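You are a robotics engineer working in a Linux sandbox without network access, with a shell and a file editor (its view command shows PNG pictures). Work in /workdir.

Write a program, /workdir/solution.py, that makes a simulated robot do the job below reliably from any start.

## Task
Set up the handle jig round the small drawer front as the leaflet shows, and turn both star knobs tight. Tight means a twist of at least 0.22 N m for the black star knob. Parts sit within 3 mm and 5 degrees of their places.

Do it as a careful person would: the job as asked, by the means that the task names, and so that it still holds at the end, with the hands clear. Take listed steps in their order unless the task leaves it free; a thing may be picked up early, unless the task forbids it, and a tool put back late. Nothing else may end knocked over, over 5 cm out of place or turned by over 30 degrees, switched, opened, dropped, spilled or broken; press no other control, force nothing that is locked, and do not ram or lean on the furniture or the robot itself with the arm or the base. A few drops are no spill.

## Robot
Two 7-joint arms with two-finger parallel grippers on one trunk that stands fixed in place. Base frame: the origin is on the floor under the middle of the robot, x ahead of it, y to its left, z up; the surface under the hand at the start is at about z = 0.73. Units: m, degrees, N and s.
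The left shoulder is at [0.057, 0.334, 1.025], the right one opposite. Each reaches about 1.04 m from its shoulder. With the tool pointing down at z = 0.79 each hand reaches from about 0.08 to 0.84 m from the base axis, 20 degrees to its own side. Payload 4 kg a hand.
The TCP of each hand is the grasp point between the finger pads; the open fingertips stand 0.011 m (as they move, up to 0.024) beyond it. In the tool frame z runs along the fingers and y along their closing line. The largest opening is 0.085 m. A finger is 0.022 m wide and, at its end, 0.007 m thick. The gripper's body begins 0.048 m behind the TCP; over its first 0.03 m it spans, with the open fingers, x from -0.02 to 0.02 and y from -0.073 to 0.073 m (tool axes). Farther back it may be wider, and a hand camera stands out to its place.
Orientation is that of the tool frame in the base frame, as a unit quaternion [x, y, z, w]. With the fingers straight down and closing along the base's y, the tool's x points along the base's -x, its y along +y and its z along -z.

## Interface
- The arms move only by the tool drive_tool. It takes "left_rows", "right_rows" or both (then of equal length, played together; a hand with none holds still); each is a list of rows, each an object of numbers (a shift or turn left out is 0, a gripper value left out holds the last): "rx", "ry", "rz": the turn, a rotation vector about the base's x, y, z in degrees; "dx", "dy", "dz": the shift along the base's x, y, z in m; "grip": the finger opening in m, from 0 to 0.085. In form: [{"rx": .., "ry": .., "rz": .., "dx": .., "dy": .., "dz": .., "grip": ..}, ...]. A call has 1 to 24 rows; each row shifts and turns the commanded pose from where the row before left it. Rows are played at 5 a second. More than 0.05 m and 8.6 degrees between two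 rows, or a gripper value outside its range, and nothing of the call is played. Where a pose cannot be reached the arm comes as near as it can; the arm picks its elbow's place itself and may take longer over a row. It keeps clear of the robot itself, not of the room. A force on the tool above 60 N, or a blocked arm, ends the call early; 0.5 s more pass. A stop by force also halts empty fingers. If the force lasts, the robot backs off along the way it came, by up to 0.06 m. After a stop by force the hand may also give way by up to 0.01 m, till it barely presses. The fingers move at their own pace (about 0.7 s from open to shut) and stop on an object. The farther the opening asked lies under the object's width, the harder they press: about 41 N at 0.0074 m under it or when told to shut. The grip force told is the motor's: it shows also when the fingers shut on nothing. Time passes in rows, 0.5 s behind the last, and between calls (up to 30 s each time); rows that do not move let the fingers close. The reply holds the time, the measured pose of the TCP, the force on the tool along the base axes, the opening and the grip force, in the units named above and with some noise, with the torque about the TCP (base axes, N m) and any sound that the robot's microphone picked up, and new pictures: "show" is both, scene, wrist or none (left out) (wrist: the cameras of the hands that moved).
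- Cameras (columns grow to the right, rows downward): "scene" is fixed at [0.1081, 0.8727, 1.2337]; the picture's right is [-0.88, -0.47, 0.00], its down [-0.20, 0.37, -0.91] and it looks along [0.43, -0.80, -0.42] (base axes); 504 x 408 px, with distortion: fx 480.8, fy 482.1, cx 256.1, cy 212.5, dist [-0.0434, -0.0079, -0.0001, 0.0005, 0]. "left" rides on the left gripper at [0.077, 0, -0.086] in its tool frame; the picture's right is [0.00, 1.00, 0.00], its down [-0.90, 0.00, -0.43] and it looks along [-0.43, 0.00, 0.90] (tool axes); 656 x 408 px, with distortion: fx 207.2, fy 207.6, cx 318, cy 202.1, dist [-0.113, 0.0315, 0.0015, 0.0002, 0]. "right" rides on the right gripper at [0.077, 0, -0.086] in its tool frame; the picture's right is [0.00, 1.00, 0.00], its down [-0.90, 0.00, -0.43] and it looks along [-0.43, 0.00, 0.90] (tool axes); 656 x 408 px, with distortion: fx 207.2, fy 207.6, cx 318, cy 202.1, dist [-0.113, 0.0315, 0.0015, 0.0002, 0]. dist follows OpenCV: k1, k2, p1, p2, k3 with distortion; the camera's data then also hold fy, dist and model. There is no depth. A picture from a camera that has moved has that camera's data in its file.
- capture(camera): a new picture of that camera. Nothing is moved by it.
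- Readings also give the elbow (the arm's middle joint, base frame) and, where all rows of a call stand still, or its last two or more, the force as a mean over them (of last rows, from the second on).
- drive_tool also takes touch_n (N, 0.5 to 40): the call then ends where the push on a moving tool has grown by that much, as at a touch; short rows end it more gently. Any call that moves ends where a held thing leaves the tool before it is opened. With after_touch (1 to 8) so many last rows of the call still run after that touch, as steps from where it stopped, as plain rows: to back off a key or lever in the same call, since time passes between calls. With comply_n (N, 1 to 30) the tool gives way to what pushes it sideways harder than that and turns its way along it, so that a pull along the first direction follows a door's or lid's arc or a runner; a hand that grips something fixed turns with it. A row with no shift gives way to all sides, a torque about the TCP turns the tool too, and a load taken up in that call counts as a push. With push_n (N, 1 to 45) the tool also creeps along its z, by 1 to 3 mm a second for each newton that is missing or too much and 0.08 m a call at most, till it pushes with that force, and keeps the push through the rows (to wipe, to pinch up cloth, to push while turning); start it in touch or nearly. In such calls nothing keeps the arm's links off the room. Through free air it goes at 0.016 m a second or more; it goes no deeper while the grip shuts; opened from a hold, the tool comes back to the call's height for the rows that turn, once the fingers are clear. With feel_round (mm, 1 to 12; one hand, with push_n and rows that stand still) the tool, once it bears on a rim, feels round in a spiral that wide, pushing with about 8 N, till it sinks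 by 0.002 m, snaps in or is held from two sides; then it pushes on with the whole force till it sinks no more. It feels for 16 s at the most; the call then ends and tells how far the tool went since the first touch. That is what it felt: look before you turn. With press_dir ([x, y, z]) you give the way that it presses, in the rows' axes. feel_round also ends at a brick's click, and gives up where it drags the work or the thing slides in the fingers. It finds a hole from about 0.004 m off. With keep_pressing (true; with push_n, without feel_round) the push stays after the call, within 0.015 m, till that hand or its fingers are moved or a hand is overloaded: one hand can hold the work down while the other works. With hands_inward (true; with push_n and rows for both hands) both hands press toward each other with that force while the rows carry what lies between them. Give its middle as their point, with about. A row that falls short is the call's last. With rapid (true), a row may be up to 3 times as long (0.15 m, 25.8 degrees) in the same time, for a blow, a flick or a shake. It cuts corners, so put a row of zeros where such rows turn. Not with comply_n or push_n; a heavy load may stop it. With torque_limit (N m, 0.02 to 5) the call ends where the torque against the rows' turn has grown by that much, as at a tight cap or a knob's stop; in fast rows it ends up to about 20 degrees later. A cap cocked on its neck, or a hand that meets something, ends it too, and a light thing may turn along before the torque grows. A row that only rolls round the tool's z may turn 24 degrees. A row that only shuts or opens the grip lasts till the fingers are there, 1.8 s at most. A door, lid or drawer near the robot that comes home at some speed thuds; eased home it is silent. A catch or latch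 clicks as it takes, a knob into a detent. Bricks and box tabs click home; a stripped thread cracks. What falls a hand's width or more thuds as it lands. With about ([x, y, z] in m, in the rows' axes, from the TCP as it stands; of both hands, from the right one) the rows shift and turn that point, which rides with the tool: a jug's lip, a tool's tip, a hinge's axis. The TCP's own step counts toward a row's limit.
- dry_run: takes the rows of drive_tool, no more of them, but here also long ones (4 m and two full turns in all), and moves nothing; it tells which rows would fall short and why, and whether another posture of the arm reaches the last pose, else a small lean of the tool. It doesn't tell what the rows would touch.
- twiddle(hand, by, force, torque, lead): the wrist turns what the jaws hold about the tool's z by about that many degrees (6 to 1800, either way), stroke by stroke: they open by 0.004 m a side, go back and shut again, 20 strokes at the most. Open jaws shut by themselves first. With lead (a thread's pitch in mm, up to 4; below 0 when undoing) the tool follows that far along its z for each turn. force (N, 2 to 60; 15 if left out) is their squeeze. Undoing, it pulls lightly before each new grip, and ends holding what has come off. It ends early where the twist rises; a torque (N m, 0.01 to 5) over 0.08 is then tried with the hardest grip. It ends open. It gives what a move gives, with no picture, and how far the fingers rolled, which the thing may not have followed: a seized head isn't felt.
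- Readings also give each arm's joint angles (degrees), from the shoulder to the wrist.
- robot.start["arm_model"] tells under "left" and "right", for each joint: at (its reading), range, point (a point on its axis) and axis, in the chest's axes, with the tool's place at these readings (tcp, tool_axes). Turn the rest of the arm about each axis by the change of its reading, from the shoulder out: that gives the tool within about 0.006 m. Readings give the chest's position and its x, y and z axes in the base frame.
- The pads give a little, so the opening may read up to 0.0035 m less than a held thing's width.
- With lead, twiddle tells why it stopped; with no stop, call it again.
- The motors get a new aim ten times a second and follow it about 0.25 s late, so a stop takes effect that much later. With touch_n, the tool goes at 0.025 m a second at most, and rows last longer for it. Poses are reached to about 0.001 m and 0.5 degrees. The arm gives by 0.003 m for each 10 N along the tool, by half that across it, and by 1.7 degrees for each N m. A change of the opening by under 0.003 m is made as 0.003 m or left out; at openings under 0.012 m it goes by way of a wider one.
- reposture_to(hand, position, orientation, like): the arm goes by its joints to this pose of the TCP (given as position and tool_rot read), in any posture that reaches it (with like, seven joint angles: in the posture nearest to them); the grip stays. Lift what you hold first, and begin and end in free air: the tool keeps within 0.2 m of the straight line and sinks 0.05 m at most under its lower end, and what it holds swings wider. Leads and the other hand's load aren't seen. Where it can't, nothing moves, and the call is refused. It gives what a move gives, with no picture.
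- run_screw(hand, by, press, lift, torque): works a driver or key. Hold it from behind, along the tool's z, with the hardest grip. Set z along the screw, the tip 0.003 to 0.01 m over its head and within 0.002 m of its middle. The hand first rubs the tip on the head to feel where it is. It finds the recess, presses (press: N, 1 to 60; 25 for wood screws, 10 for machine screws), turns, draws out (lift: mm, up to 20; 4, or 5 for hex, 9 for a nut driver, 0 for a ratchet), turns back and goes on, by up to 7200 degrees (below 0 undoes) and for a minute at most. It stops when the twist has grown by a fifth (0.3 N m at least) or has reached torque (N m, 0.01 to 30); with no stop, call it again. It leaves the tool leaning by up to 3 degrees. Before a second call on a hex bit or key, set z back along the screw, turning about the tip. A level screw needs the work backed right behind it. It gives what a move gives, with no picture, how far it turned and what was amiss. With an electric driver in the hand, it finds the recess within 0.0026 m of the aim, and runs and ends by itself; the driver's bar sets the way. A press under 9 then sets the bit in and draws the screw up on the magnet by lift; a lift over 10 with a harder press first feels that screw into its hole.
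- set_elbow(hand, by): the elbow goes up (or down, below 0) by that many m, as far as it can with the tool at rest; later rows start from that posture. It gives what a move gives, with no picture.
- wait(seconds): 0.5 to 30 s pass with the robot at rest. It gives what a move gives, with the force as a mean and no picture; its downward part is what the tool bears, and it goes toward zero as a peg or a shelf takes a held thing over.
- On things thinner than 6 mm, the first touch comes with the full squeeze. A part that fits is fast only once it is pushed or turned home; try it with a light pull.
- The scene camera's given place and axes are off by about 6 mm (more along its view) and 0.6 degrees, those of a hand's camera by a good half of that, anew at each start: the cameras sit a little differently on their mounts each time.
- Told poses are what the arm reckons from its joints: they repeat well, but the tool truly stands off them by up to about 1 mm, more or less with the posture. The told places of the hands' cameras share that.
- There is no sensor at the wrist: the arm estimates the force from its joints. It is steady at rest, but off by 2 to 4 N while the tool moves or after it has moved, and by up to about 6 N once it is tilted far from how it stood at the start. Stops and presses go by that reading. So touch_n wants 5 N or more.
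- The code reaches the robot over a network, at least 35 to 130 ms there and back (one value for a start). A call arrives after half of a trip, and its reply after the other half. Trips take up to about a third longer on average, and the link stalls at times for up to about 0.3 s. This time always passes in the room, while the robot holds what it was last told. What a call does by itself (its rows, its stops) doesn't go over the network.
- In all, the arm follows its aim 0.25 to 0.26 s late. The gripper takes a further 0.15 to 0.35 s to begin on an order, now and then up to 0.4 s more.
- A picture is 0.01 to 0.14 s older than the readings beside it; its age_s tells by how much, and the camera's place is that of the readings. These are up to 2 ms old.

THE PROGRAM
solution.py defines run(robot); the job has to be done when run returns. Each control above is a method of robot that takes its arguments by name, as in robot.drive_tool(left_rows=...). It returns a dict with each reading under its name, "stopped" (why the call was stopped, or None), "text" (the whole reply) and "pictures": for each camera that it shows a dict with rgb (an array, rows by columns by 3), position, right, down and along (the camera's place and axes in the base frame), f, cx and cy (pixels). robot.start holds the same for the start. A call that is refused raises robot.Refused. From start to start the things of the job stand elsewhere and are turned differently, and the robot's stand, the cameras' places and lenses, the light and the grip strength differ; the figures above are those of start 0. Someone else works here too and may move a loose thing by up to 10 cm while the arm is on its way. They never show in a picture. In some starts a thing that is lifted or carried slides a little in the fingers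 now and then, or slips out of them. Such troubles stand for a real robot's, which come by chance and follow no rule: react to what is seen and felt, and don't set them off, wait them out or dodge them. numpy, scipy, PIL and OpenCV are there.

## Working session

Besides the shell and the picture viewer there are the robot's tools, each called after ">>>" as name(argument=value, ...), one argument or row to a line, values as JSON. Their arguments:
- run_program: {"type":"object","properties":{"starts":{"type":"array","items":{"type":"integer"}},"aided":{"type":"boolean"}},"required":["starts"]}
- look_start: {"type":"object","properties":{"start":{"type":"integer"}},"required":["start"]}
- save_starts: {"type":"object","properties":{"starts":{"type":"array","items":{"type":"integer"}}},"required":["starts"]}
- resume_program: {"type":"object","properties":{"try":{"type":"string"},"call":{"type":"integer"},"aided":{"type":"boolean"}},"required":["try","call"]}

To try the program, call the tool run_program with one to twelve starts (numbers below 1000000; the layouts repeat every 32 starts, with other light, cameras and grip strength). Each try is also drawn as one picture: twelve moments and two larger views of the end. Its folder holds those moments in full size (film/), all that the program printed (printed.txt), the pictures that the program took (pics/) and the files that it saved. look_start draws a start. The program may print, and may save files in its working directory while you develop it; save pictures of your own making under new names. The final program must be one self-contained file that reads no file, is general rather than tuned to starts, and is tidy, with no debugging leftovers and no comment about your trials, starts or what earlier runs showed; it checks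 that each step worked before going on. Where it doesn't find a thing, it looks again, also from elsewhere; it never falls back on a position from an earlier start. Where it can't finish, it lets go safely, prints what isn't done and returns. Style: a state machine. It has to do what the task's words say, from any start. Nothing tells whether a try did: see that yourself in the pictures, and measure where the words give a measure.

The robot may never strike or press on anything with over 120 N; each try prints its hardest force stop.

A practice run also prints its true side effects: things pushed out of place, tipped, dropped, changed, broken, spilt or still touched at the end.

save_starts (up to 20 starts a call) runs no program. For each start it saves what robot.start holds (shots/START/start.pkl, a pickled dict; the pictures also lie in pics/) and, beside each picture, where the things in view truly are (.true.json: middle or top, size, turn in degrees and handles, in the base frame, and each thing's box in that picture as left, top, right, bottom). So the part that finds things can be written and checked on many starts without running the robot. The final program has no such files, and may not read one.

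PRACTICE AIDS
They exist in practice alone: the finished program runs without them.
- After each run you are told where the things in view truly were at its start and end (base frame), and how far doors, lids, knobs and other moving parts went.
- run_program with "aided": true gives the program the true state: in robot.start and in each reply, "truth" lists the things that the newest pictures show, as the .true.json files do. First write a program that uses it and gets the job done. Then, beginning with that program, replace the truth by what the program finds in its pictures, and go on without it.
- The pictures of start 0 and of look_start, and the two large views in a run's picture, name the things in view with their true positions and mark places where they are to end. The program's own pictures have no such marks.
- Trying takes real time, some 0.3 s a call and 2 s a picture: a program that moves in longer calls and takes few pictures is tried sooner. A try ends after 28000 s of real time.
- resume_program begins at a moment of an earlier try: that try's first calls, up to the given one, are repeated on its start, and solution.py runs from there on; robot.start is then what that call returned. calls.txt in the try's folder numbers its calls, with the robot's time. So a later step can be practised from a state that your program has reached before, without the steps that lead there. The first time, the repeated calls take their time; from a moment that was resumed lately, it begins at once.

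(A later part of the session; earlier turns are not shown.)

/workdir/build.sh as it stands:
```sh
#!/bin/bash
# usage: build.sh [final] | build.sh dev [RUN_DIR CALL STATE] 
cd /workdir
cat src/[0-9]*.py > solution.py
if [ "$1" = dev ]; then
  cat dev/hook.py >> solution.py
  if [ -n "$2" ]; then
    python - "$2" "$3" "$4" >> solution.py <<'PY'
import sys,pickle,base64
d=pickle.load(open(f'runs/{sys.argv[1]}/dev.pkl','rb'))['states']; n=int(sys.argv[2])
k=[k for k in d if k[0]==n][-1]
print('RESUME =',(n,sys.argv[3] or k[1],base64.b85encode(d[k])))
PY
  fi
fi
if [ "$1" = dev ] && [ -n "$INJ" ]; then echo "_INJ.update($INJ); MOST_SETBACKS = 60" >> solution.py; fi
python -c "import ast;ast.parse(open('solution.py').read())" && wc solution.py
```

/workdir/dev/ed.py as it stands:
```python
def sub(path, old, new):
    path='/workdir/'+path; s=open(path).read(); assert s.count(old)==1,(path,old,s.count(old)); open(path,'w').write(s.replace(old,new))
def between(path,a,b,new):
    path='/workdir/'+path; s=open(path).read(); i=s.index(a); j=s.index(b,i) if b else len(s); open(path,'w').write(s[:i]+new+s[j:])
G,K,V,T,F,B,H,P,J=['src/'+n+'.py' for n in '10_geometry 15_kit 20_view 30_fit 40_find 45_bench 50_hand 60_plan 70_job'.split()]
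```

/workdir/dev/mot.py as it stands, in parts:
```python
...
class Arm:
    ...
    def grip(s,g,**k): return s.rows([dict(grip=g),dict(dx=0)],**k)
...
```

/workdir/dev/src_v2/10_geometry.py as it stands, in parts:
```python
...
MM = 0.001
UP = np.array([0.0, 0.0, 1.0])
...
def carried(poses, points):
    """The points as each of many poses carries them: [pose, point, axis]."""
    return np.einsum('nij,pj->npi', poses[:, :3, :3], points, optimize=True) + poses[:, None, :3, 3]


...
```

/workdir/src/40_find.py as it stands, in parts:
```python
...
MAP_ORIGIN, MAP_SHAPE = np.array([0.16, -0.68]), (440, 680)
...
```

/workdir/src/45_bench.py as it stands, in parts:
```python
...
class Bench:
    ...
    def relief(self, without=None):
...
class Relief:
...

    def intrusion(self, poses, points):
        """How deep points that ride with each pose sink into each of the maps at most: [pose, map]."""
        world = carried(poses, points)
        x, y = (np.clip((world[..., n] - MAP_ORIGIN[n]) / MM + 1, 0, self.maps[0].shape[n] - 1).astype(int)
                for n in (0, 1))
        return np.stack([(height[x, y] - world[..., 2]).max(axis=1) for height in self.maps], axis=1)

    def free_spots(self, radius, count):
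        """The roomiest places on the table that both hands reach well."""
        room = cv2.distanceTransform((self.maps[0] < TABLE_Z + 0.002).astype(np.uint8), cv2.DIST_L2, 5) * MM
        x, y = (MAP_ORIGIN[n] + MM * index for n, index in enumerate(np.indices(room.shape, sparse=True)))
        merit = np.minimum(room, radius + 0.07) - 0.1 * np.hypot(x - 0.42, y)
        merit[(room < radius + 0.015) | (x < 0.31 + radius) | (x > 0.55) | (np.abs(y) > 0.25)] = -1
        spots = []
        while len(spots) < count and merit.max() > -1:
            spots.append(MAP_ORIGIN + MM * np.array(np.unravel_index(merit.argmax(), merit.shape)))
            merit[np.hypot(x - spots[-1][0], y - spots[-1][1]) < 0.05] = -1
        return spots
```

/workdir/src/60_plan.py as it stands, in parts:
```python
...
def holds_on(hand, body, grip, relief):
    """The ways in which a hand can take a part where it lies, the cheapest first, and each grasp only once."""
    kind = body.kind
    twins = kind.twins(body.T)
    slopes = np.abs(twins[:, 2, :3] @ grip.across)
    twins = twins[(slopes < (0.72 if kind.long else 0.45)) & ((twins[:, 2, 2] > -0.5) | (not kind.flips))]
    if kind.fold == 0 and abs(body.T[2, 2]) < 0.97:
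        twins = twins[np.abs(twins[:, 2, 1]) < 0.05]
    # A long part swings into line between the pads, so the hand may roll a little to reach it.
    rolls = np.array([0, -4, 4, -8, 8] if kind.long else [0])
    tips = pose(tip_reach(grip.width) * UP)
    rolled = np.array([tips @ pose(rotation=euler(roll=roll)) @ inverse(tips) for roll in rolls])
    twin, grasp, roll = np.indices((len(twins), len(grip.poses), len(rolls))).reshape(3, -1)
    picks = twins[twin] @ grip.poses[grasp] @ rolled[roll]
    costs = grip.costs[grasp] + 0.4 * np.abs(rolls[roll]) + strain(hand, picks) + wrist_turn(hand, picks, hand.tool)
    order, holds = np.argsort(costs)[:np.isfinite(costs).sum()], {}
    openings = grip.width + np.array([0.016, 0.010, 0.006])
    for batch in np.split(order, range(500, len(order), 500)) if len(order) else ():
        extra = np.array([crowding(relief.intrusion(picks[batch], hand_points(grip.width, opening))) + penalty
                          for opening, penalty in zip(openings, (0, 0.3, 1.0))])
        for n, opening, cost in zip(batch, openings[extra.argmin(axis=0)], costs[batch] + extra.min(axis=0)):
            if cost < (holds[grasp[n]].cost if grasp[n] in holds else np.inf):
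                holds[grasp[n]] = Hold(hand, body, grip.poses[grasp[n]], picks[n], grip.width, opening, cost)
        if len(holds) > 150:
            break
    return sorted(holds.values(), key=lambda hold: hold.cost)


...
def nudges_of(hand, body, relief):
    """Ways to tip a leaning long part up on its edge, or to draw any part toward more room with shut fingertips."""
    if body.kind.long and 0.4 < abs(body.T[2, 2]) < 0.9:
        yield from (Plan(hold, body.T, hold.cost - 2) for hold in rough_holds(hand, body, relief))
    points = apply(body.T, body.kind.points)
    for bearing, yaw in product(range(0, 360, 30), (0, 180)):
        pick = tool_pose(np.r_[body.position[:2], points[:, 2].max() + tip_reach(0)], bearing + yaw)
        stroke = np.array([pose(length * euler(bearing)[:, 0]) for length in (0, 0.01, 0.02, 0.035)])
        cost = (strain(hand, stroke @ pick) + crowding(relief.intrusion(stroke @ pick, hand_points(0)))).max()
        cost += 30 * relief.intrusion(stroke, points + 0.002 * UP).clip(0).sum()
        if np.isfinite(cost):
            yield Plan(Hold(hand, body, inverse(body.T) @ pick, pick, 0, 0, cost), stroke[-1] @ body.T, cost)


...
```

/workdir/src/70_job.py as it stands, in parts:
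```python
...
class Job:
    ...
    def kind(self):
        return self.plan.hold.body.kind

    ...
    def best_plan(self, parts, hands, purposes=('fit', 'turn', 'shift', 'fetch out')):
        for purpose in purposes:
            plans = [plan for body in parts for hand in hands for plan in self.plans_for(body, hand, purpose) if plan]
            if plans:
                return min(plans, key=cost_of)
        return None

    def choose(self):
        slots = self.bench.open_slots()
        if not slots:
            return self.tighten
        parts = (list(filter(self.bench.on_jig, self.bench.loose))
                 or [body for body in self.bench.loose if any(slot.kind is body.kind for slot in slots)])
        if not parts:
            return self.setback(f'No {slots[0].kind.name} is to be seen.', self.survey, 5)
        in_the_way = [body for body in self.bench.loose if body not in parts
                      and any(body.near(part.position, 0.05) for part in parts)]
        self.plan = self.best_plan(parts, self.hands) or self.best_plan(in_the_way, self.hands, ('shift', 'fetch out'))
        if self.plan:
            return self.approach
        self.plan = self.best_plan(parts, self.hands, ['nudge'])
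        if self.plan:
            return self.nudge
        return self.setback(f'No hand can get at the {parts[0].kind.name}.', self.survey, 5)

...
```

View /workdir/v/f7.png

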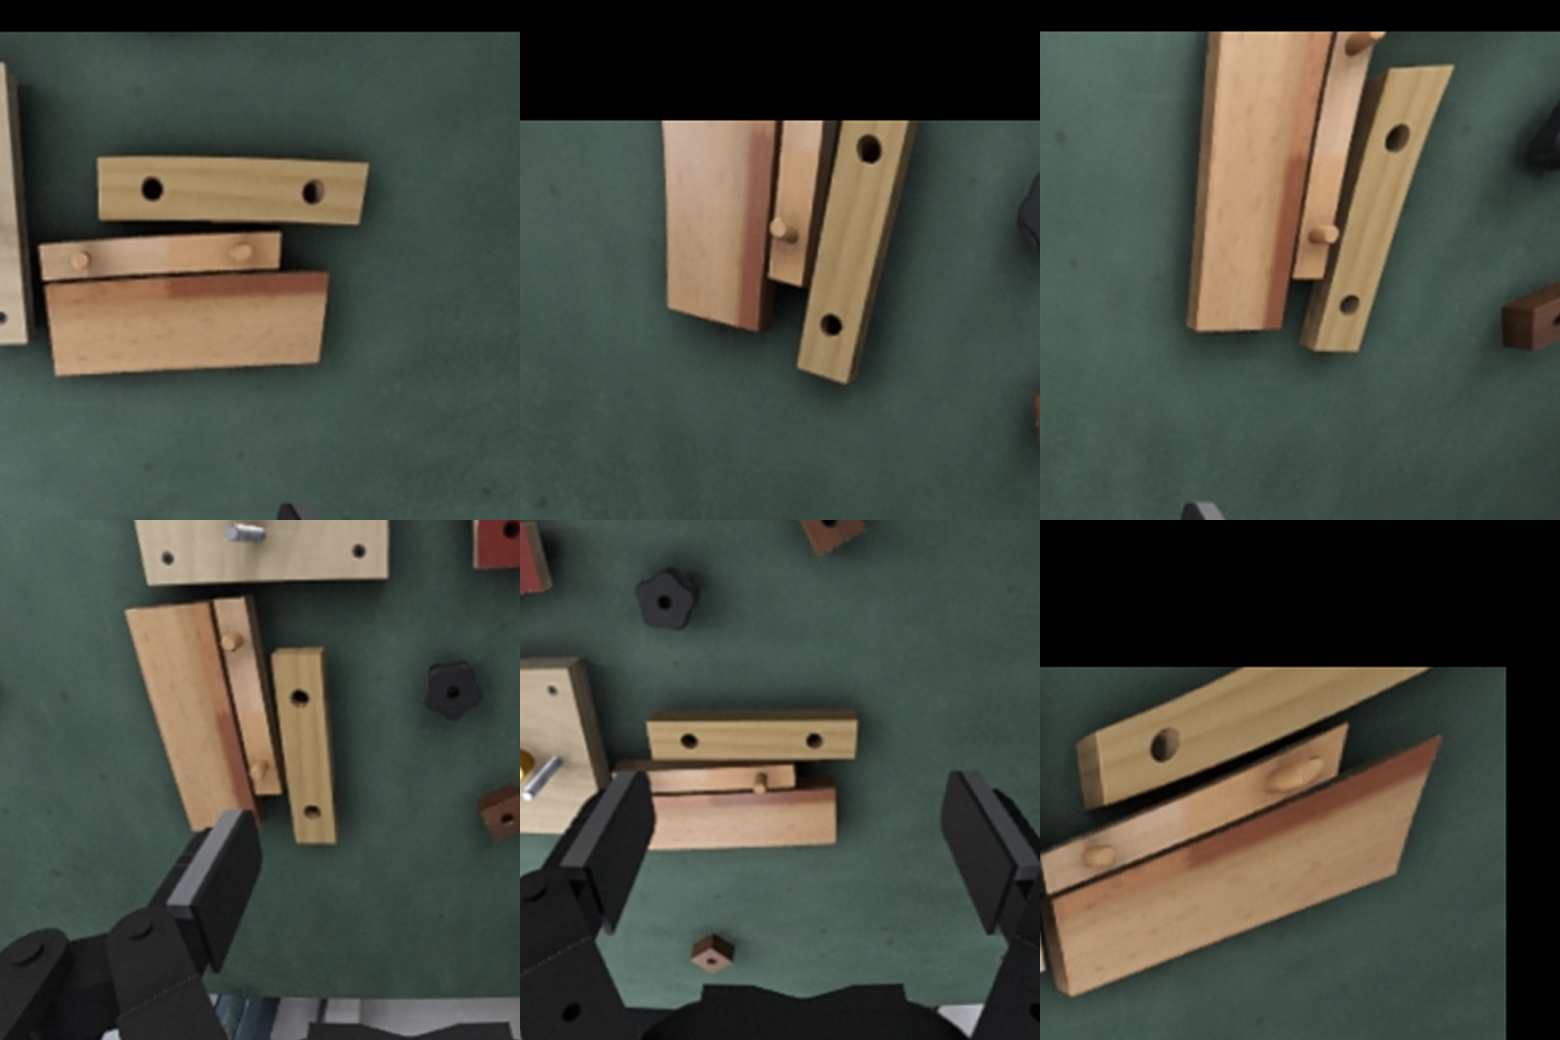

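```bash
cd /workdir && cat > /tmp/e.py <<'E'
exec(open('/workdir/dev/ed.py').read())
between(B,"    def intrusion(self","    def free_spots",'''    def sinking(self, poses, points):
        """How deep points that ride with each pose sink into each of the maps: [pose, map, point]."""
        world = carried(poses, points)
        x, y = (np.clip((world[..., n] - MAP_ORIGIN[n]) / MM + 1, 0, self.maps[0].shape[n] - 1).astype(int)
                for n in (0, 1))
        return np.stack([height[x, y] - world[..., 2] for height in self.maps], axis=1)

    def intrusion(self, poses, points):
        return self.sinking(poses, points).max(axis=2)

''')
sub(P,"hold.cost - 2) for hold in rough_holds","hold.cost - 5) for hold in rough_holds")
sub(P,'''        cost += 30 * relief.intrusion(stroke, points + 0.002 * UP).clip(0).sum()
''','''        hemmed_in = np.mean(relief.sinking(stroke, points + 0.002 * UP) > 0, axis=2)
        cost += 30 * (hemmed_in[:, 0].max() - hemmed_in[0, 0]) + 10 * np.mean(hemmed_in[-1] - hemmed_in[0])
''')
sub(P,'''    rolls = np.array([0, -4, 4, -8, 8] if kind.long else [0])
''','''    rolls = np.array([0, -4, 4, -8, 8] if kind.long else [0])
    rolls = rolls[np.radians(np.abs(rolls)) * grip.width < kind.depth]
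''')
sub(J,"self.best_plan(parts, self.hands, ['nudge'])","self.best_plan(parts + in_the_way, self.hands, ['nudge'])")
E
python /tmp/e.py; awk 'length>120{print FILENAME": "FNR}' src/*.py; INJ="until=4" ./build.sh dev 059_start7 510 choose
```

```text
  2105  13454 122223 solution.py
```

>>> resume_program(
  try="059_start7",
  call=510,
  aided=true,
)

```text
start 7: the program ran to its end; ended at 1524 s after 300 calls; force stops 0; side effects: none; picture: runs/060_start7/film.png
truly, at the start (base frame, m): brass dog middle [0.712, 0.142, 0.747], turned 178.0 degrees; brass dog middle [0.455, 0.332, 0.747], turned 32.0 degrees; brass dog middle [0.383, 0.103, 0.747], turned -86.0 degrees; brass dog middle [0.712, 0.297, 0.747], turned -24.0 degrees; silver drill bush middle [0.652, 0.141, 0.741], turned -13.0 degrees; silver drill bush middle [0.491, 0.09, 0.741], turned 97.0 degrees; black drill bush middle [0.427, 0.231, 0.741], turned 170.0 degrees; small drawer front middle [0.529, -0.288, 0.739], turned -87.0 degrees; dowelled fence middle [0.603, -0.31, 0.749], turned -90.0 degrees; red guide bar middle [0.724, -0.038, 0.746], turned -86.0 degrees; spacer block middle [0.339, -0.254, 0.739], turned 131.0 degrees; thick washer middle [0.735, 0.255, 0.766], turned -90.0 degrees; spacer block middle [0.751, -0.361, 0.739], turned -151.0 degrees; thick washer middle [0.735, 0.195, 0.766], turned -90.0 degrees; black star knob middle [0.703, -0.26, 0.74], turned 80.0 degrees; black star knob middle [0.829, -0.313, 0.74], turned 142.0 degrees
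truly, at the end (base frame, m): brass dog middle [0.59, -0.136, 0.753], turned 69.0 degrees; brass dog middle [0.59, 0.056, 0.753], turned 36.0 degrees; brass dog middle [0.629, 0.015, 0.753], turned -82.0 degrees; brass dog middle [0.629, -0.095, 0.753], turned -80.0 degrees; silver drill bush middle [0.652, 0.141, 0.741], turned -13.0 degrees; silver drill bush middle [0.491, 0.09, 0.741], turned 97.0 degrees; black drill bush middle [0.427, 0.231, 0.741], turned 170.0 degrees; small drawer front middle [0.59, -0.04, 0.763], turned -90.0 degrees; dowelled fence middle [0.551, -0.04, 0.756], turned 90.0 degrees; red guide bar middle [0.724, -0.038, 0.746], turned -86.0 degrees; spacer block middle [0.339, -0.254, 0.739], turned 131.0 degrees; thick washer middle [0.735, 0.255, 0.766], turned -90.0 degrees; spacer block middle [0.751, -0.361, 0.739], turned -151.0 degrees; thick washer middle [0.735, 0.195, 0.766], turned -90.0 degrees; black star knob middle [0.703, -0.26, 0.74], turned 80.0 degrees; black star knob middle [0.829, -0.313, 0.74], turned 142.0 degrees
[515] The drawer front could not be taken as it lay.
[633] The drawer front has been moved to where there is more room.
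[636] The fence cannot be taken as planned.
[641] The fence could not be taken as it lay.
810 calls, 98 pics, 260s
```

```bash
cd /workdir && ./build.sh && cp solution.py dev/final_v3.py && rm -rf dev/src_v3 && cp -r src dev/src_v3 && python -m pyflakes solution.py 2>&1 | head; grep -n "print(\|open(\|pickle" solution.py
```

```text
  1979  12495 101588 solution.py
python3.13: No module named pyflakes
602:def footprint(kind, T, origin=MAP_ORIGIN, shape=MAP_SHAPE):
647:        inner = footprint(kind, turned, -half * CELL, (2 * half + 1,) * 2).astype(np.float32)
656:        best[grown(footprint(kind, T), 3) > 0] = 0
755:                self.taken |= grown(footprint(body.kind, body.T), 1)
759:        inner = footprint(body.kind, body.T)
914:        return np.any(footprint(body.kind, body.T) & self.plate()) and body.position[2] > TABLE_Z + 0.02
917:        return footprint(BASE, self.base.T)
982:        covered = footprint(body.kind, body.T) > self.plate()
1583:        print(reason)
1975:        print('Not done: ' + '; '.join(undone) + '.' if undone else 'The jig is set up and both knobs are tight.')
```

>>> run_program(
  starts=[135,136,137,138,139,140,141,142,143,144,145,146],
)

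```text
start 135: the program ran to its end; ended at 1118 s after 427 calls; force stops 0; side effects: none; picture: runs/061_start135/film.png
truly, at the start (base frame, m): brass dog middle [0.712, 0.142, 0.747], turned 178.0 degrees; brass dog middle [0.455, 0.332, 0.747], turned 32.0 degrees; brass dog middle [0.383, 0.103, 0.747], turned -86.0 degrees; brass dog middle [0.712, 0.297, 0.747], turned -24.0 degrees; silver drill bush middle [0.652, 0.141, 0.741], turned -13.0 degrees; silver drill bush middle [0.491, 0.09, 0.741], turned 97.0 degrees; black drill bush middle [0.427, 0.231, 0.741], turned 170.0 degrees; small drawer front middle [0.529, -0.288, 0.739], turned -87.0 degrees; dowelled fence middle [0.603, -0.31, 0.749], turned -90.0 degrees; red guide bar middle [0.724, -0.038, 0.746], turned -86.0 degrees; spacer block middle [0.339, -0.254, 0.739], turned 131.0 degrees; thick washer middle [0.735, 0.255, 0.766], turned -90.0 degrees; spacer block middle [0.751, -0.361, 0.739], turned -151.0 degrees; thick washer middle [0.735, 0.195, 0.766], turned -90.0 degrees; black star knob middle [0.703, -0.26, 0.74], turned 80.0 degrees; black star knob middle [0.829, -0.313, 0.74], turned 142.0 degrees
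truly, at the end (base frame, m): brass dog middle [0.629, -0.095, 0.753], turned -46.0 degrees; brass dog middle [0.628, 0.015, 0.753], turned -76.0 degrees; silver drill bush middle [0.589, 0.023, 0.785], turned -33.0 degrees; silver drill bush middle [0.589, -0.105, 0.785], turned 73.0 degrees; black drill bush middle [0.589, -0.04, 0.785], turned 156.0 degrees; small drawer front middle [0.589, -0.04, 0.763], turned -90.0 degrees; dowelled fence middle [0.551, -0.039, 0.756], turned -90.0 degrees; red guide bar middle [0.589, -0.041, 0.779], turned -90.0 degrees; spacer block middle [0.59, 0.085, 0.763], turned -180.0 degrees; thick washer middle [0.591, -0.164, 0.786], turned -98.0 degrees; spacer block middle [0.589, -0.164, 0.763], turned -90.0 degrees; black star knob middle [0.59, -0.165, 0.799], turned 79.0 degrees; black star knob middle [0.59, 0.085, 0.799], turned 150.0 degrees; brass knob middle [0.51, 0.385, 0.753], turned 90.0 degrees; dark drawer middle [0.53, 0.453, 0.774], turned -90.0 degrees; brass knob middle [0.56, 0.385, 0.753], turned 90.0 degrees
The jig is set up and both knobs are tight.

start 136: the program ran to its end; ended at 1094 s after 427 calls; force stops 0; side effects: none; picture: runs/061_start136/film.png
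truly, at the start (base frame, m): brass dog middle [0.531, 0.161, 0.747], turned 13.0 degrees; brass dog middle [0.388, 0.073, 0.747], turned 68.0 degrees; brass dog middle [0.625, 0.316, 0.747], turned 108.0 degrees; brass dog middle [0.686, 0.317, 0.747], turned 157.0 degrees; silver drill bush middle [0.465, 0.168, 0.741], turned -146.0 degrees; silver drill bush middle [0.468, 0.232, 0.741], turned -141.0 degrees; black drill bush middle [0.812, 0.225, 0.741], turned 145.0 degrees; small drawer front middle [0.398, -0.179, 0.739], turned 4.0 degrees; dowelled fence middle [0.66, -0.317, 0.746], turned 63.0 degrees; red guide bar middle [0.725, -0.039, 0.746], turned -93.0 degrees; spacer block middle [0.671, -0.439, 0.739], turned 178.0 degrees; thick washer middle [0.735, 0.255, 0.766], turned -90.0 degrees; spacer block middle [0.833, -0.319, 0.739], turned -5.0 degrees; thick washer middle [0.735, 0.195, 0.766], turned -90.0 degrees; black star knob middle [0.767, -0.226, 0.74], turned 95.0 degrees; black star knob middle [0.765, -0.335, 0.74], turned 117.0 degrees
truly, at the end (base frame, m): brass dog middle [0.629, 0.015, 0.753], turned 50.0 degrees; brass dog middle [0.629, -0.094, 0.753], turned 85.0 degrees; silver drill bush middle [0.59, 0.024, 0.785], turned -156.0 degrees; silver drill bush middle [0.589, -0.104, 0.785], turned -160.0 degrees; black drill bush middle [0.59, -0.039, 0.785], turned 113.0 degrees; small drawer front middle [0.59, -0.04, 0.763], turned 90.0 degrees; dowelled fence middle [0.551, -0.04, 0.756], turned 90.0 degrees; red guide bar middle [0.59, -0.04, 0.779], turned -90.0 degrees; spacer block middle [0.59, -0.165, 0.763], turned -90.0 degrees; thick washer middle [0.59, -0.165, 0.786], turned -152.0 degrees; spacer block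 middle [0.589, 0.084, 0.763], turned 90.0 degrees; black star knob middle [0.59, 0.085, 0.799], turned 83.0 degrees; black star knob middle [0.59, -0.165, 0.799], turned 81.0 degrees; brass knob middle [0.51, 0.385, 0.753], turned 90.0 degrees; dark drawer middle [0.53, 0.453, 0.774], turned -90.0 degrees; brass knob middle [0.56, 0.385, 0.753], turned 90.0 degrees
The jig is set up and both knobs are tight.

start 137: the program ran to its end; ended at 1135 s after 427 calls; force stops 0; side effects: none; picture: runs/061_start137/film.png
truly, at the start (base frame, m): brass dog middle [0.556, 0.317, 0.747], turned 141.0 degrees; brass dog middle [0.386, 0.135, 0.747], turned 102.0 degrees; brass dog middle [0.867, 0.232, 0.747], turned 61.0 degrees; brass dog middle [0.665, 0.128, 0.747], turned -121.0 degrees; silver drill bush middle [0.825, 0.195, 0.741], turned -9.0 degrees; silver drill bush middle [0.671, 0.301, 0.741], turned 65.0 degrees; black drill bush middle [0.559, 0.157, 0.741], turned -135.0 degrees; small drawer front middle [0.424, -0.307, 0.739], turned -34.0 degrees; dowelled fence middle [0.654, -0.345, 0.746], turned -96.0 degrees; red guide bar middle [0.726, -0.02, 0.746], turned -86.0 degrees; spacer block middle [0.458, -0.15, 0.739], turned -76.0 degrees; thick washer middle [0.735, 0.255, 0.766], turned -90.0 degrees; spacer block middle [0.659, -0.226, 0.739], turned -40.0 degrees; thick washer middle [0.735, 0.195, 0.766], turned -90.0 degrees; black star knob middle [0.735, -0.247, 0.74], turned 94.0 degrees; black star knob middle [0.716, -0.384, 0.74], turned -1.0 degrees
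truly, at the end (base frame, m): brass dog middle [0.629, 0.015, 0.753], turned 119.0 degrees; brass dog middle [0.628, -0.095, 0.753], turned -152.0 degrees; silver drill bush middle [0.59, -0.105, 0.785], turned -31.0 degrees; silver drill bush middle [0.59, 0.023, 0.785], turned 33.0 degrees; black drill bush middle [0.59, -0.04, 0.785], turned -148.0 degrees; small drawer front middle [0.59, -0.04, 0.763], turned -90.0 degrees; dowelled fence middle [0.552, -0.04, 0.756], turned -90.0 degrees; red guide bar middle [0.59, -0.041, 0.779], turned -90.0 degrees; spacer block middle [0.59, -0.164, 0.763], turned -90.0 degrees; thick washer middle [0.59, -0.165, 0.786], turned -98.0 degrees; spacer block middle [0.591, 0.086, 0.763], turned -90.0 degrees; black star knob middle [0.59, 0.085, 0.799], turned 81.0 degrees; black star knob middle [0.59, -0.165, 0.799], turned 6.0 degrees; brass knob middle [0.51, 0.385, 0.753], turned 90.0 degrees; dark drawer middle [0.53, 0.453, 0.774], turned -90.0 degrees; brass knob middle [0.56, 0.385, 0.753], turned 90.0 degrees
The jig is set up and both knobs are tight.

start 138: the program ran to its end; ended at 1159 s after 433 calls; force stops 0; side effects: none; picture: runs/061_start138/film.png
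truly, at the start (base frame, m): brass dog middle [0.437, 0.37, 0.747], turned 60.0 degrees; brass dog middle [0.453, 0.457, 0.747], turned -109.0 degrees; brass dog middle [0.879, 0.305, 0.747], turned 90.0 degrees; brass dog middle [0.443, 0.28, 0.747], turned 128.0 degrees; silver drill bush middle [0.476, 0.22, 0.741], turned -171.0 degrees; silver drill bush middle [0.49, 0.051, 0.741], turned -23.0 degrees; black drill bush middle [0.654, 0.247, 0.741], turned 38.0 degrees; small drawer front middle [0.467, -0.247, 0.739], turned 100.0 degrees; dowelled fence middle [0.716, -0.326, 0.746], turned -10.0 degrees; red guide bar middle [0.721, 0.057, 0.746], turned -90.0 degrees; spacer block middle [0.67, -0.222, 0.739], turned -85.0 degrees; thick washer middle [0.735, 0.355, 0.766], turned -90.0 degrees; spacer block middle [0.825, -0.236, 0.739], turned -166.0 degrees; thick washer middle [0.735, 0.295, 0.766], turned -90.0 degrees; black star knob middle [0.736, -0.149, 0.74], turned 97.0 degrees; black star knob middle [0.753, -0.265, 0.74], turned 82.0 degrees
truly, at the end (base frame, m): brass dog middle [0.629, 0.115, 0.753], turned 31.0 degrees; brass dog middle [0.629, 0.005, 0.753], turned -152.0 degrees; silver drill bush middle [0.589, 0.124, 0.785], turned 175.0 degrees; silver drill bush middle [0.589, -0.004, 0.785], turned -40.0 degrees; black drill bush middle [0.59, 0.06, 0.785], turned 16.0 degrees; small drawer front middle [0.591, 0.061, 0.763], turned 90.0 degrees; dowelled fence middle [0.551, 0.06, 0.756], turned 90.0 degrees; red guide bar middle [0.589, 0.06, 0.779], turned -90.0 degrees; spacer block middle [0.59, -0.064, 0.763], turned -90.0 degrees; spacer block middle [0.589, 0.186, 0.763], turned -90.0 degrees; thick washer middle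 [0.59, -0.064, 0.786], turned -122.0 degrees; black star knob middle [0.59, 0.185, 0.799], turned 157.0 degrees; black star knob middle [0.59, -0.065, 0.799], turned 83.0 degrees; brass knob middle [0.51, 0.485, 0.753], turned 90.0 degrees; dark drawer middle [0.53, 0.553, 0.774], turned -90.0 degrees; brass knob middle [0.56, 0.485, 0.753], turned 90.0 degrees
The jig is set up and both knobs are tight.

start 139: the program ran to its end; ended at 1291 s after 534 calls; force stops 0; side effects: none; picture: runs/061_start139/film.png
truly, at the start (base frame, m): brass dog middle [0.411, 0.121, 0.747], turned 52.0 degrees; brass dog middle [0.477, 0.056, 0.747], turned -151.0 degrees; brass dog middle [0.312, 0.263, 0.747], turned 29.0 degrees; brass dog middle [0.729, 0.415, 0.747], turned 125.0 degrees; silver drill bush middle [0.476, 0.146, 0.741], turned 32.0 degrees; silver drill bush middle [0.492, 0.101, 0.741], turned -153.0 degrees; black drill bush middle [0.45, 0.212, 0.741], turned 151.0 degrees; small drawer front middle [0.448, -0.161, 0.739], turned 165.0 degrees; dowelled fence middle [0.859, -0.207, 0.746], turned -110.0 degrees; red guide bar middle [0.725, 0.06, 0.746], turned -90.0 degrees; spacer block middle [0.61, -0.114, 0.739], turned -69.0 degrees; thick washer middle [0.735, 0.355, 0.766], turned -90.0 degrees; spacer block middle [0.525, -0.368, 0.739], turned 176.0 degrees; thick washer middle [0.735, 0.295, 0.766], turned -90.0 degrees; black star knob middle [0.704, -0.171, 0.74], turned 156.0 degrees; black star knob middle [0.74, -0.262, 0.74], turned 122.0 degrees
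truly, at the end (base frame, m): brass dog middle [0.628, 0.005, 0.753], turned -169.0 degrees; brass dog middle [0.629, 0.115, 0.753], turned 98.0 degrees; silver drill bush middle [0.591, 0.123, 0.785], turned 35.0 degrees; silver drill bush middle [0.591, -0.004, 0.785], turned -166.0 degrees; black drill bush middle [0.591, 0.06, 0.785], turned 139.0 degrees; small drawer front middle [0.59, 0.06, 0.763], turned 90.0 degrees; dowelled fence middle [0.551, 0.06, 0.756], turned -90.0 degrees; red guide bar middle [0.591, 0.059, 0.779], turned -90.0 degrees; spacer block middle [0.59, 0.184, 0.763], turned -90.0 degrees; spacer block middle [0.59, -0.064, 0.763], turned -180.0 degrees; thick washer middle [0.589, -0.065, 0.786], turned -104.0 degrees; black star knob middle [0.59, -0.065, 0.799], turned 155.0 degrees; black star knob middle [0.59, 0.185, 0.799], turned 150.0 degrees; brass knob middle [0.51, 0.485, 0.753], turned 90.0 degrees; dark drawer middle [0.53, 0.553, 0.774], turned -90.0 degrees; brass knob middle [0.56, 0.485, 0.753], turned 90.0 degrees
Things round the brass dog are not where they were.
The jig is set up and both knobs are tight.

start 140: the program ran to its end; ended at 1151 s after 428 calls; force stops 0; side effects: none; picture: runs/061_start140/film.png
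truly, at the start (base frame, m): brass dog middle [0.495, 0.328, 0.747], turned 54.0 degrees; brass dog middle [0.47, 0.039, 0.747], turned -84.0 degrees; brass dog middle [0.442, 0.195, 0.747], turned 80.0 degrees; brass dog middle [0.73, 0.334, 0.747], turned -13.0 degrees; silver drill bush middle [0.507, 0.107, 0.741], turned 79.0 degrees; silver drill bush middle [0.453, -0.037, 0.741], turned 24.0 degrees; black drill bush middle [0.697, 0.157, 0.741], turned -106.0 degrees; small drawer front middle [0.357, -0.191, 0.739], turned -52.0 degrees; dowelled fence middle [0.802, -0.385, 0.746], turned 84.0 degrees; red guide bar middle [0.725, -0.04, 0.746], turned -90.0 degrees; spacer block middle [0.483, -0.227, 0.739], turned 132.0 degrees; thick washer middle [0.735, 0.255, 0.766], turned -90.0 degrees; spacer block middle [0.645, -0.383, 0.739], turned 139.0 degrees; thick washer middle [0.735, 0.195, 0.766], turned -90.0 degrees; black star knob middle [0.7, -0.276, 0.74], turned 68.0 degrees; black star knob middle [0.722, -0.353, 0.74], turned 115.0 degrees
truly, at the end (base frame, m): brass dog middle [0.628, -0.094, 0.753], turned -12.0 degrees; brass dog middle [0.629, 0.015, 0.753], turned -96.0 degrees; silver drill bush middle [0.59, -0.104, 0.785], turned 60.0 degrees; silver drill bush middle [0.59, 0.023, 0.785], turned 33.0 degrees; black drill bush middle [0.591, -0.041, 0.785], turned -133.0 degrees; small drawer front middle [0.59, -0.041, 0.763], turned -91.0 degrees; dowelled fence middle [0.551, -0.04, 0.756], turned 90.0 degrees; red guide bar middle [0.59, -0.041, 0.779], turned -90.0 degrees; spacer block middle [0.59, -0.164, 0.763], turned -180.0 degrees; spacer block middle [0.589, 0.085, 0.763], turned 90.0 degrees; thick washer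 middle [0.59, -0.164, 0.786], turned -72.0 degrees; black star knob middle [0.59, -0.165, 0.799], turned 79.0 degrees; black star knob middle [0.59, 0.085, 0.799], turned 153.0 degrees; dark drawer middle [0.53, 0.453, 0.774], turned -90.0 degrees; pale drawer middle [0.53, 0.545, 0.774], turned -90.0 degrees; pale drawer middle [0.62, 0.453, 0.774], turned -90.0 degrees
The jig is set up and both knobs are tight.

start 141: the program ran to its end; ended at 1274 s after 531 calls; force stops 0; side effects: none; picture: runs/061_start141/film.png
truly, at the start (base frame, m): brass dog middle [0.376, 0.327, 0.747], turned 87.0 degrees; brass dog middle [0.475, 0.252, 0.747], turned -131.0 degrees; brass dog middle [0.609, 0.393, 0.747], turned -139.0 degrees; brass dog middle [0.46, 0.005, 0.747], turned 146.0 degrees; silver drill bush middle [0.748, 0.447, 0.741], turned -76.0 degrees; silver drill bush middle [0.556, 0.444, 0.741], turned 155.0 degrees; black drill bush middle [0.463, 0.146, 0.741], turned 112.0 degrees; small drawer front middle [0.424, -0.215, 0.739], turned 158.0 degrees; dowelled fence middle [0.603, -0.21, 0.749], turned -90.0 degrees; red guide bar middle [0.725, 0.06, 0.746], turned -90.0 degrees; spacer block middle [0.448, 0.089, 0.739], turned -165.0 degrees; thick washer middle [0.735, 0.355, 0.766], turned -90.0 degrees; spacer block middle [0.66, -0.168, 0.739], turned 163.0 degrees; thick washer middle [0.735, 0.295, 0.766], turned -90.0 degrees; black star knob middle [0.724, -0.176, 0.74], turned 85.0 degrees; black star knob middle [0.786, -0.229, 0.74], turned 122.0 degrees
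truly, at the end (base frame, m): brass dog middle [0.629, 0.115, 0.753], turned -138.0 degrees; brass dog middle [0.628, 0.005, 0.753], turned 145.0 degrees; silver drill bush middle [0.59, 0.123, 0.785], turned -111.0 degrees; silver drill bush middle [0.59, -0.005, 0.785], turned 121.0 degrees; black drill bush middle [0.591, 0.06, 0.785], turned 108.0 degrees; small drawer front middle [0.59, 0.061, 0.763], turned 90.0 degrees; dowelled fence middle [0.551, 0.06, 0.756], turned -90.0 degrees; red guide bar middle [0.59, 0.059, 0.779], turned -90.0 degrees; spacer block middle [0.59, -0.065, 0.763], turned 180.0 degrees; spacer block middle [0.59, 0.186, 0.763], turned -90.0 degrees; thick washer middle [0.59, -0.065, 0.786], turned -105.0 degrees; black star knob middle [0.59, -0.065, 0.799], turned 84.0 degrees; black star knob middle [0.59, 0.185, 0.799], turned 156.0 degrees; brass knob middle [0.51, 0.485, 0.753], turned 90.0 degrees; dark drawer middle [0.53, 0.553, 0.774], turned -90.0 degrees; brass knob middle [0.56, 0.485, 0.753], turned 90.0 degrees
Things round the brass dog are not where they were.
The jig is set up and both knobs are tight.

start 142: the program ran to its end; ended at 1599 s after 686 calls; force stops 0; side effects: none; picture: runs/061_start142/film.png
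truly, at the start (base frame, m): brass dog middle [0.609, 0.42, 0.747], turned -48.0 degrees; brass dog middle [0.745, 0.418, 0.747], turned 174.0 degrees; brass dog middle [0.386, 0.279, 0.747], turned -100.0 degrees; brass dog middle [0.415, 0.195, 0.747], turned -65.0 degrees; silver drill bush middle [0.542, 0.054, 0.741], turned 104.0 degrees; silver drill bush middle [0.847, 0.403, 0.741], turned -139.0 degrees; black drill bush middle [0.515, 0.432, 0.741], turned 102.0 degrees; small drawer front middle [0.584, -0.203, 0.739], turned -89.0 degrees; dowelled fence middle [0.76, -0.34, 0.746], turned 150.0 degrees; red guide bar middle [0.771, 0.084, 0.746], turned 84.0 degrees; spacer block middle [0.482, -0.162, 0.739], turned 21.0 degrees; thick washer middle [0.785, 0.355, 0.766], turned -90.0 degrees; spacer block middle [0.404, -0.149, 0.739], turned 142.0 degrees; thick washer middle [0.785, 0.295, 0.766], turned -90.0 degrees; black star knob middle [0.801, -0.176, 0.74], turned 97.0 degrees; black star knob middle [0.727, -0.216, 0.74], turned 114.0 degrees
truly, at the end (base frame, m): brass dog middle [0.679, 0.005, 0.753], turned -160.0 degrees; brass dog middle [0.679, 0.115, 0.753], turned -61.0 degrees; silver drill bush middle [0.64, -0.005, 0.785], turned -57.0 degrees; silver drill bush middle [0.641, 0.123, 0.785], turned -162.0 degrees; black drill bush middle [0.64, 0.059, 0.785], turned 58.0 degrees; small drawer front middle [0.641, 0.06, 0.763], turned -90.0 degrees; dowelled fence middle [0.601, 0.06, 0.756], turned 90.0 degrees; red guide bar middle [0.64, 0.059, 0.779], turned 90.0 degrees; spacer block middle [0.64, 0.185, 0.763], turned 0.0 degrees; black star knob middle [0.64, 0.185, 0.799], turned 121.0 degrees; black star knob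 middle [0.64, -0.065, 0.799], turned 83.0 degrees; brass knob middle [0.56, 0.485, 0.753], turned 90.0 degrees; dark drawer middle [0.58, 0.553, 0.774], turned -90.0 degrees; brass knob middle [0.61, 0.485, 0.753], turned 90.0 degrees; brass knob middle [0.66, 0.485, 0.753], turned 90.0 degrees; pale drawer middle [0.67, 0.553, 0.774], turned -90.0 degrees
Things round the brass dog are not where they were.
The silver bush was not held as it should be.
The silver bush has been moved to where there is more room.
The jig is set up and both knobs are tight.

start 143: the program ran to its end; ended at 1163 s after 429 calls; force stops 0; side effects: none; picture: runs/061_start143/film.png
truly, at the start (base frame, m): brass dog middle [0.481, 0.112, 0.747], turned 48.0 degrees; brass dog middle [0.45, -0.043, 0.747], turned 2.0 degrees; brass dog middle [0.464, 0.277, 0.747], turned -16.0 degrees; brass dog middle [0.633, 0.314, 0.747], turned 92.0 degrees; silver drill bush middle [0.505, 0.013, 0.741], turned 69.0 degrees; silver drill bush middle [0.458, 0.233, 0.741], turned 146.0 degrees; black drill bush middle [0.8, 0.228, 0.741], turned -5.0 degrees; small drawer front middle [0.438, -0.316, 0.739], turned 30.0 degrees; dowelled fence middle [0.603, -0.31, 0.749], turned -90.0 degrees; red guide bar middle [0.725, -0.04, 0.746], turned -90.0 degrees; spacer block middle [0.443, -0.168, 0.739], turned 93.0 degrees; thick washer middle [0.735, 0.255, 0.766], turned -90.0 degrees; spacer block middle [0.719, -0.287, 0.739], turned -155.0 degrees; thick washer middle [0.735, 0.195, 0.766], turned -90.0 degrees; black star knob middle [0.707, -0.221, 0.74], turned 91.0 degrees; black star knob middle [0.707, -0.36, 0.74], turned 90.0 degrees
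truly, at the end (base frame, m): brass dog middle [0.629, 0.015, 0.753], turned 21.0 degrees; brass dog middle [0.629, -0.095, 0.753], turned 42.0 degrees; silver drill bush middle [0.59, -0.104, 0.785], turned 58.0 degrees; silver drill bush middle [0.59, 0.023, 0.785], turned 135.0 degrees; black drill bush middle [0.591, -0.04, 0.785], turned -29.0 degrees; small drawer front middle [0.59, -0.04, 0.763], turned 90.0 degrees; dowelled fence middle [0.551, -0.04, 0.756], turned -90.0 degrees; red guide bar middle [0.591, -0.04, 0.779], turned -90.0 degrees; spacer block middle [0.59, -0.164, 0.763], turned 89.0 degrees; spacer block middle [0.59, 0.086, 0.763], turned 0.0 degrees; thick washer middle [0.59, 0.086, 0.786], turned -110.0 degrees; black star knob middle [0.59, -0.165, 0.799], turned 73.0 degrees; black star knob middle [0.59, 0.085, 0.799], turned 75.0 degrees; brass knob middle [0.51, 0.385, 0.753], turned 90.0 degrees; dark drawer middle [0.53, 0.453, 0.774], turned -90.0 degrees; brass knob middle [0.56, 0.385, 0.753], turned 90.0 degrees
The jig is set up and both knobs are tight.

start 144: the program ran to its end; ended at 1311 s after 530 calls; force stops 0; side effects: none; picture: runs/061_start144/film.png
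truly, at the start (base frame, m): brass dog middle [0.898, 0.333, 0.747], turned 174.0 degrees; brass dog middle [0.487, 0.291, 0.747], turned -67.0 degrees; brass dog middle [0.587, 0.423, 0.747], turned -122.0 degrees; brass dog middle [0.812, 0.407, 0.747], turned -82.0 degrees; silver drill bush middle [0.494, 0.246, 0.741], turned -112.0 degrees; silver drill bush middle [0.455, 0.208, 0.741], turned -17.0 degrees; black drill bush middle [0.76, 0.413, 0.741], turned 43.0 degrees; small drawer front middle [0.524, -0.193, 0.739], turned -91.0 degrees; dowelled fence middle [0.41, -0.083, 0.746], turned -119.0 degrees; red guide bar middle [0.712, 0.093, 0.746], turned 95.0 degrees; spacer block middle [0.497, 0.015, 0.739], turned -87.0 degrees; thick washer middle [0.735, 0.355, 0.766], turned -90.0 degrees; spacer block middle [0.71, -0.323, 0.739], turned 34.0 degrees; thick washer middle [0.735, 0.295, 0.766], turned -90.0 degrees; black star knob middle [0.669, -0.135, 0.74], turned 56.0 degrees; black star knob middle [0.761, -0.244, 0.74], turned 109.0 degrees
truly, at the end (base frame, m): brass dog middle [0.628, 0.005, 0.753], turned -95.0 degrees; brass dog middle [0.629, 0.115, 0.753], turned -99.0 degrees; silver drill bush middle [0.591, -0.005, 0.785], turned -138.0 degrees; silver drill bush middle [0.59, 0.123, 0.785], turned -15.0 degrees; black drill bush middle [0.59, 0.059, 0.785], turned 8.0 degrees; small drawer front middle [0.589, 0.06, 0.763], turned -90.0 degrees; dowelled fence middle [0.551, 0.06, 0.756], turned -90.0 degrees; red guide bar middle [0.59, 0.059, 0.779], turned 90.0 degrees; spacer block middle [0.591, 0.184, 0.763], turned 0.0 degrees; spacer block middle [0.59, -0.064, 0.763], turned 90.0 degrees; thick washer middle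 [0.59, -0.066, 0.786], turned -131.0 degrees; black star knob middle [0.59, -0.065, 0.799], turned 9.0 degrees; black star knob middle [0.59, 0.185, 0.799], turned -137.0 degrees; brass knob middle [0.51, 0.485, 0.753], turned 90.0 degrees; dark drawer middle [0.53, 0.553, 0.774], turned -90.0 degrees; brass knob middle [0.56, 0.485, 0.753], turned 90.0 degrees
Things round the drawer front are not where they were.
The jig is set up and both knobs are tight.

start 145: the program ran to its end; ended at 1358 s after 558 calls; force stops 0; side effects: none; picture: runs/061_start145/film.png
truly, at the start (base frame, m): brass dog middle [0.344, 0.079, 0.747], turned 97.0 degrees; brass dog middle [0.393, 0.102, 0.747], turned 134.0 degrees; brass dog middle [0.464, 0.416, 0.747], turned -58.0 degrees; brass dog middle [0.414, 0.408, 0.747], turned 16.0 degrees; silver drill bush middle [0.487, 0.348, 0.741], turned -126.0 degrees; silver drill bush middle [0.525, 0.257, 0.741], turned 29.0 degrees; black drill bush middle [0.738, 0.421, 0.741], turned 170.0 degrees; small drawer front middle [0.532, -0.212, 0.739], turned -88.0 degrees; dowelled fence middle [0.749, -0.344, 0.746], turned -41.0 degrees; red guide bar middle [0.725, 0.06, 0.746], turned -90.0 degrees; spacer block middle [0.442, -0.009, 0.739], turned -142.0 degrees; thick washer middle [0.735, 0.355, 0.766], turned -90.0 degrees; spacer block middle [0.691, -0.219, 0.739], turned 3.0 degrees; thick washer middle [0.735, 0.295, 0.766], turned -90.0 degrees; black star knob middle [0.707, -0.153, 0.74], turned 76.0 degrees; black star knob middle [0.787, -0.226, 0.74], turned 88.0 degrees
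truly, at the end (base frame, m): brass dog middle [0.629, 0.005, 0.753], turned 70.0 degrees; brass dog middle [0.629, 0.115, 0.753], turned 145.0 degrees; silver drill bush middle [0.59, 0.124, 0.785], turned -157.0 degrees; silver drill bush middle [0.59, -0.005, 0.785], turned -174.0 degrees; black drill bush middle [0.59, 0.059, 0.785], turned 134.0 degrees; small drawer front middle [0.59, 0.06, 0.763], turned -90.0 degrees; dowelled fence middle [0.551, 0.06, 0.756], turned -90.0 degrees; red guide bar middle [0.59, 0.059, 0.779], turned -90.0 degrees; spacer block middle [0.59, -0.065, 0.763], turned -90.0 degrees; thick washer middle [0.591, -0.065, 0.786], turned -124.0 degrees; spacer block middle [0.59, 0.186, 0.763], turned 0.0 degrees; black star knob middle [0.59, -0.065, 0.799], turned 78.0 degrees; black star knob middle [0.59, 0.185, 0.799], turned 151.0 degrees; brass knob middle [0.51, 0.485, 0.753], turned 90.0 degrees; dark drawer middle [0.53, 0.553, 0.774], turned -90.0 degrees; brass knob middle [0.56, 0.485, 0.753], turned 90.0 degrees
The fingers did not close on the brass dog.
The jig is set up and both knobs are tight.

start 146: the program ran to its end; ended at 1113 s after 428 calls; force stops 0; side effects: none; picture: runs/061_start146/film.png
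truly, at the start (base frame, m): brass dog middle [0.485, 0.108, 0.747], turned 69.0 degrees; brass dog middle [0.507, 0.017, 0.747], turned 106.0 degrees; brass dog middle [0.681, 0.372, 0.747], turned 111.0 degrees; brass dog middle [0.728, 0.381, 0.747], turned 17.0 degrees; silver drill bush middle [0.702, 0.186, 0.741], turned -163.0 degrees; silver drill bush middle [0.537, 0.103, 0.741], turned -23.0 degrees; black drill bush middle [0.874, 0.277, 0.741], turned -143.0 degrees; small drawer front middle [0.484, -0.284, 0.739], turned -8.0 degrees; dowelled fence middle [0.563, -0.414, 0.746], turned -38.0 degrees; red guide bar middle [0.775, 0.01, 0.746], turned -90.0 degrees; spacer block middle [0.713, -0.219, 0.739], turned -56.0 degrees; thick washer middle [0.785, 0.305, 0.766], turned -90.0 degrees; spacer block middle [0.503, -0.173, 0.739], turned 81.0 degrees; thick washer middle [0.785, 0.245, 0.766], turned -90.0 degrees; black star knob middle [0.776, -0.172, 0.74], turned -178.0 degrees; black star knob middle [0.77, -0.355, 0.74], turned 114.0 degrees
truly, at the end (base frame, m): brass dog middle [0.679, 0.065, 0.753], turned 114.0 degrees; brass dog middle [0.679, -0.045, 0.753], turned -62.0 degrees; silver drill bush middle [0.64, 0.073, 0.785], turned -180.0 degrees; silver drill bush middle [0.641, -0.055, 0.785], turned -38.0 degrees; black drill bush middle [0.64, 0.01, 0.785], turned -163.0 degrees; small drawer front middle [0.64, 0.009, 0.763], turned 90.0 degrees; dowelled fence middle [0.601, 0.01, 0.756], turned -90.0 degrees; red guide bar middle [0.64, 0.009, 0.779], turned -90.0 degrees; spacer block middle [0.641, 0.136, 0.763], turned 0.0 degrees; thick washer middle [0.64, 0.135, 0.786], turned -104.0 degrees; spacer block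 middle [0.64, -0.114, 0.763], turned 89.0 degrees; thick washer middle [0.641, -0.115, 0.786], turned -115.0 degrees; black star knob middle [0.64, 0.135, 0.799], turned -132.0 degrees; black star knob middle [0.64, -0.115, 0.799], turned 80.0 degrees; brass knob middle [0.56, 0.435, 0.753], turned 90.0 degrees; dark drawer middle [0.58, 0.503, 0.774], turned -90.0 degrees
The jig is set up and both knobs are tight.
```

```bash
cd /workdir && head -30 dev/ends.py && cmp solution.py dev/final_v3.py && echo same && ls runs | tail -15
```

```text
import sys,glob,cv2,numpy as np
run=sys.argv[1]; starts=sys.argv[2].split(','); rows=[]
for s in starts:
    fs=sorted(glob.glob(f'runs/{run}_start{s}/pics/*t.png'),key=lambda f:int(f.split('/')[-1].split('_')[0]))
    ims=[cv2.imread(f)[0:330,110:530] for f in (fs[-4],fs[-1])]
    im=np.hstack(ims); cv2.putText(im,s,(5,25),0,0.9,(0,255,255),2); rows.append(im)
while len(rows)%2: rows.append(rows[-1]*0)
cv2.imwrite(f'v/{sys.argv[3]}.png',np.vstack([np.hstack(rows[i:i+2]) for i in range(0,len(rows),2)]))
same
059_start4
059_start7
060_start7
061_start135
061_start136
061_start137
061_start138
061_start139
061_start140
061_start141
061_start142
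061_start143
061_start144
061_start145
061_start146
```

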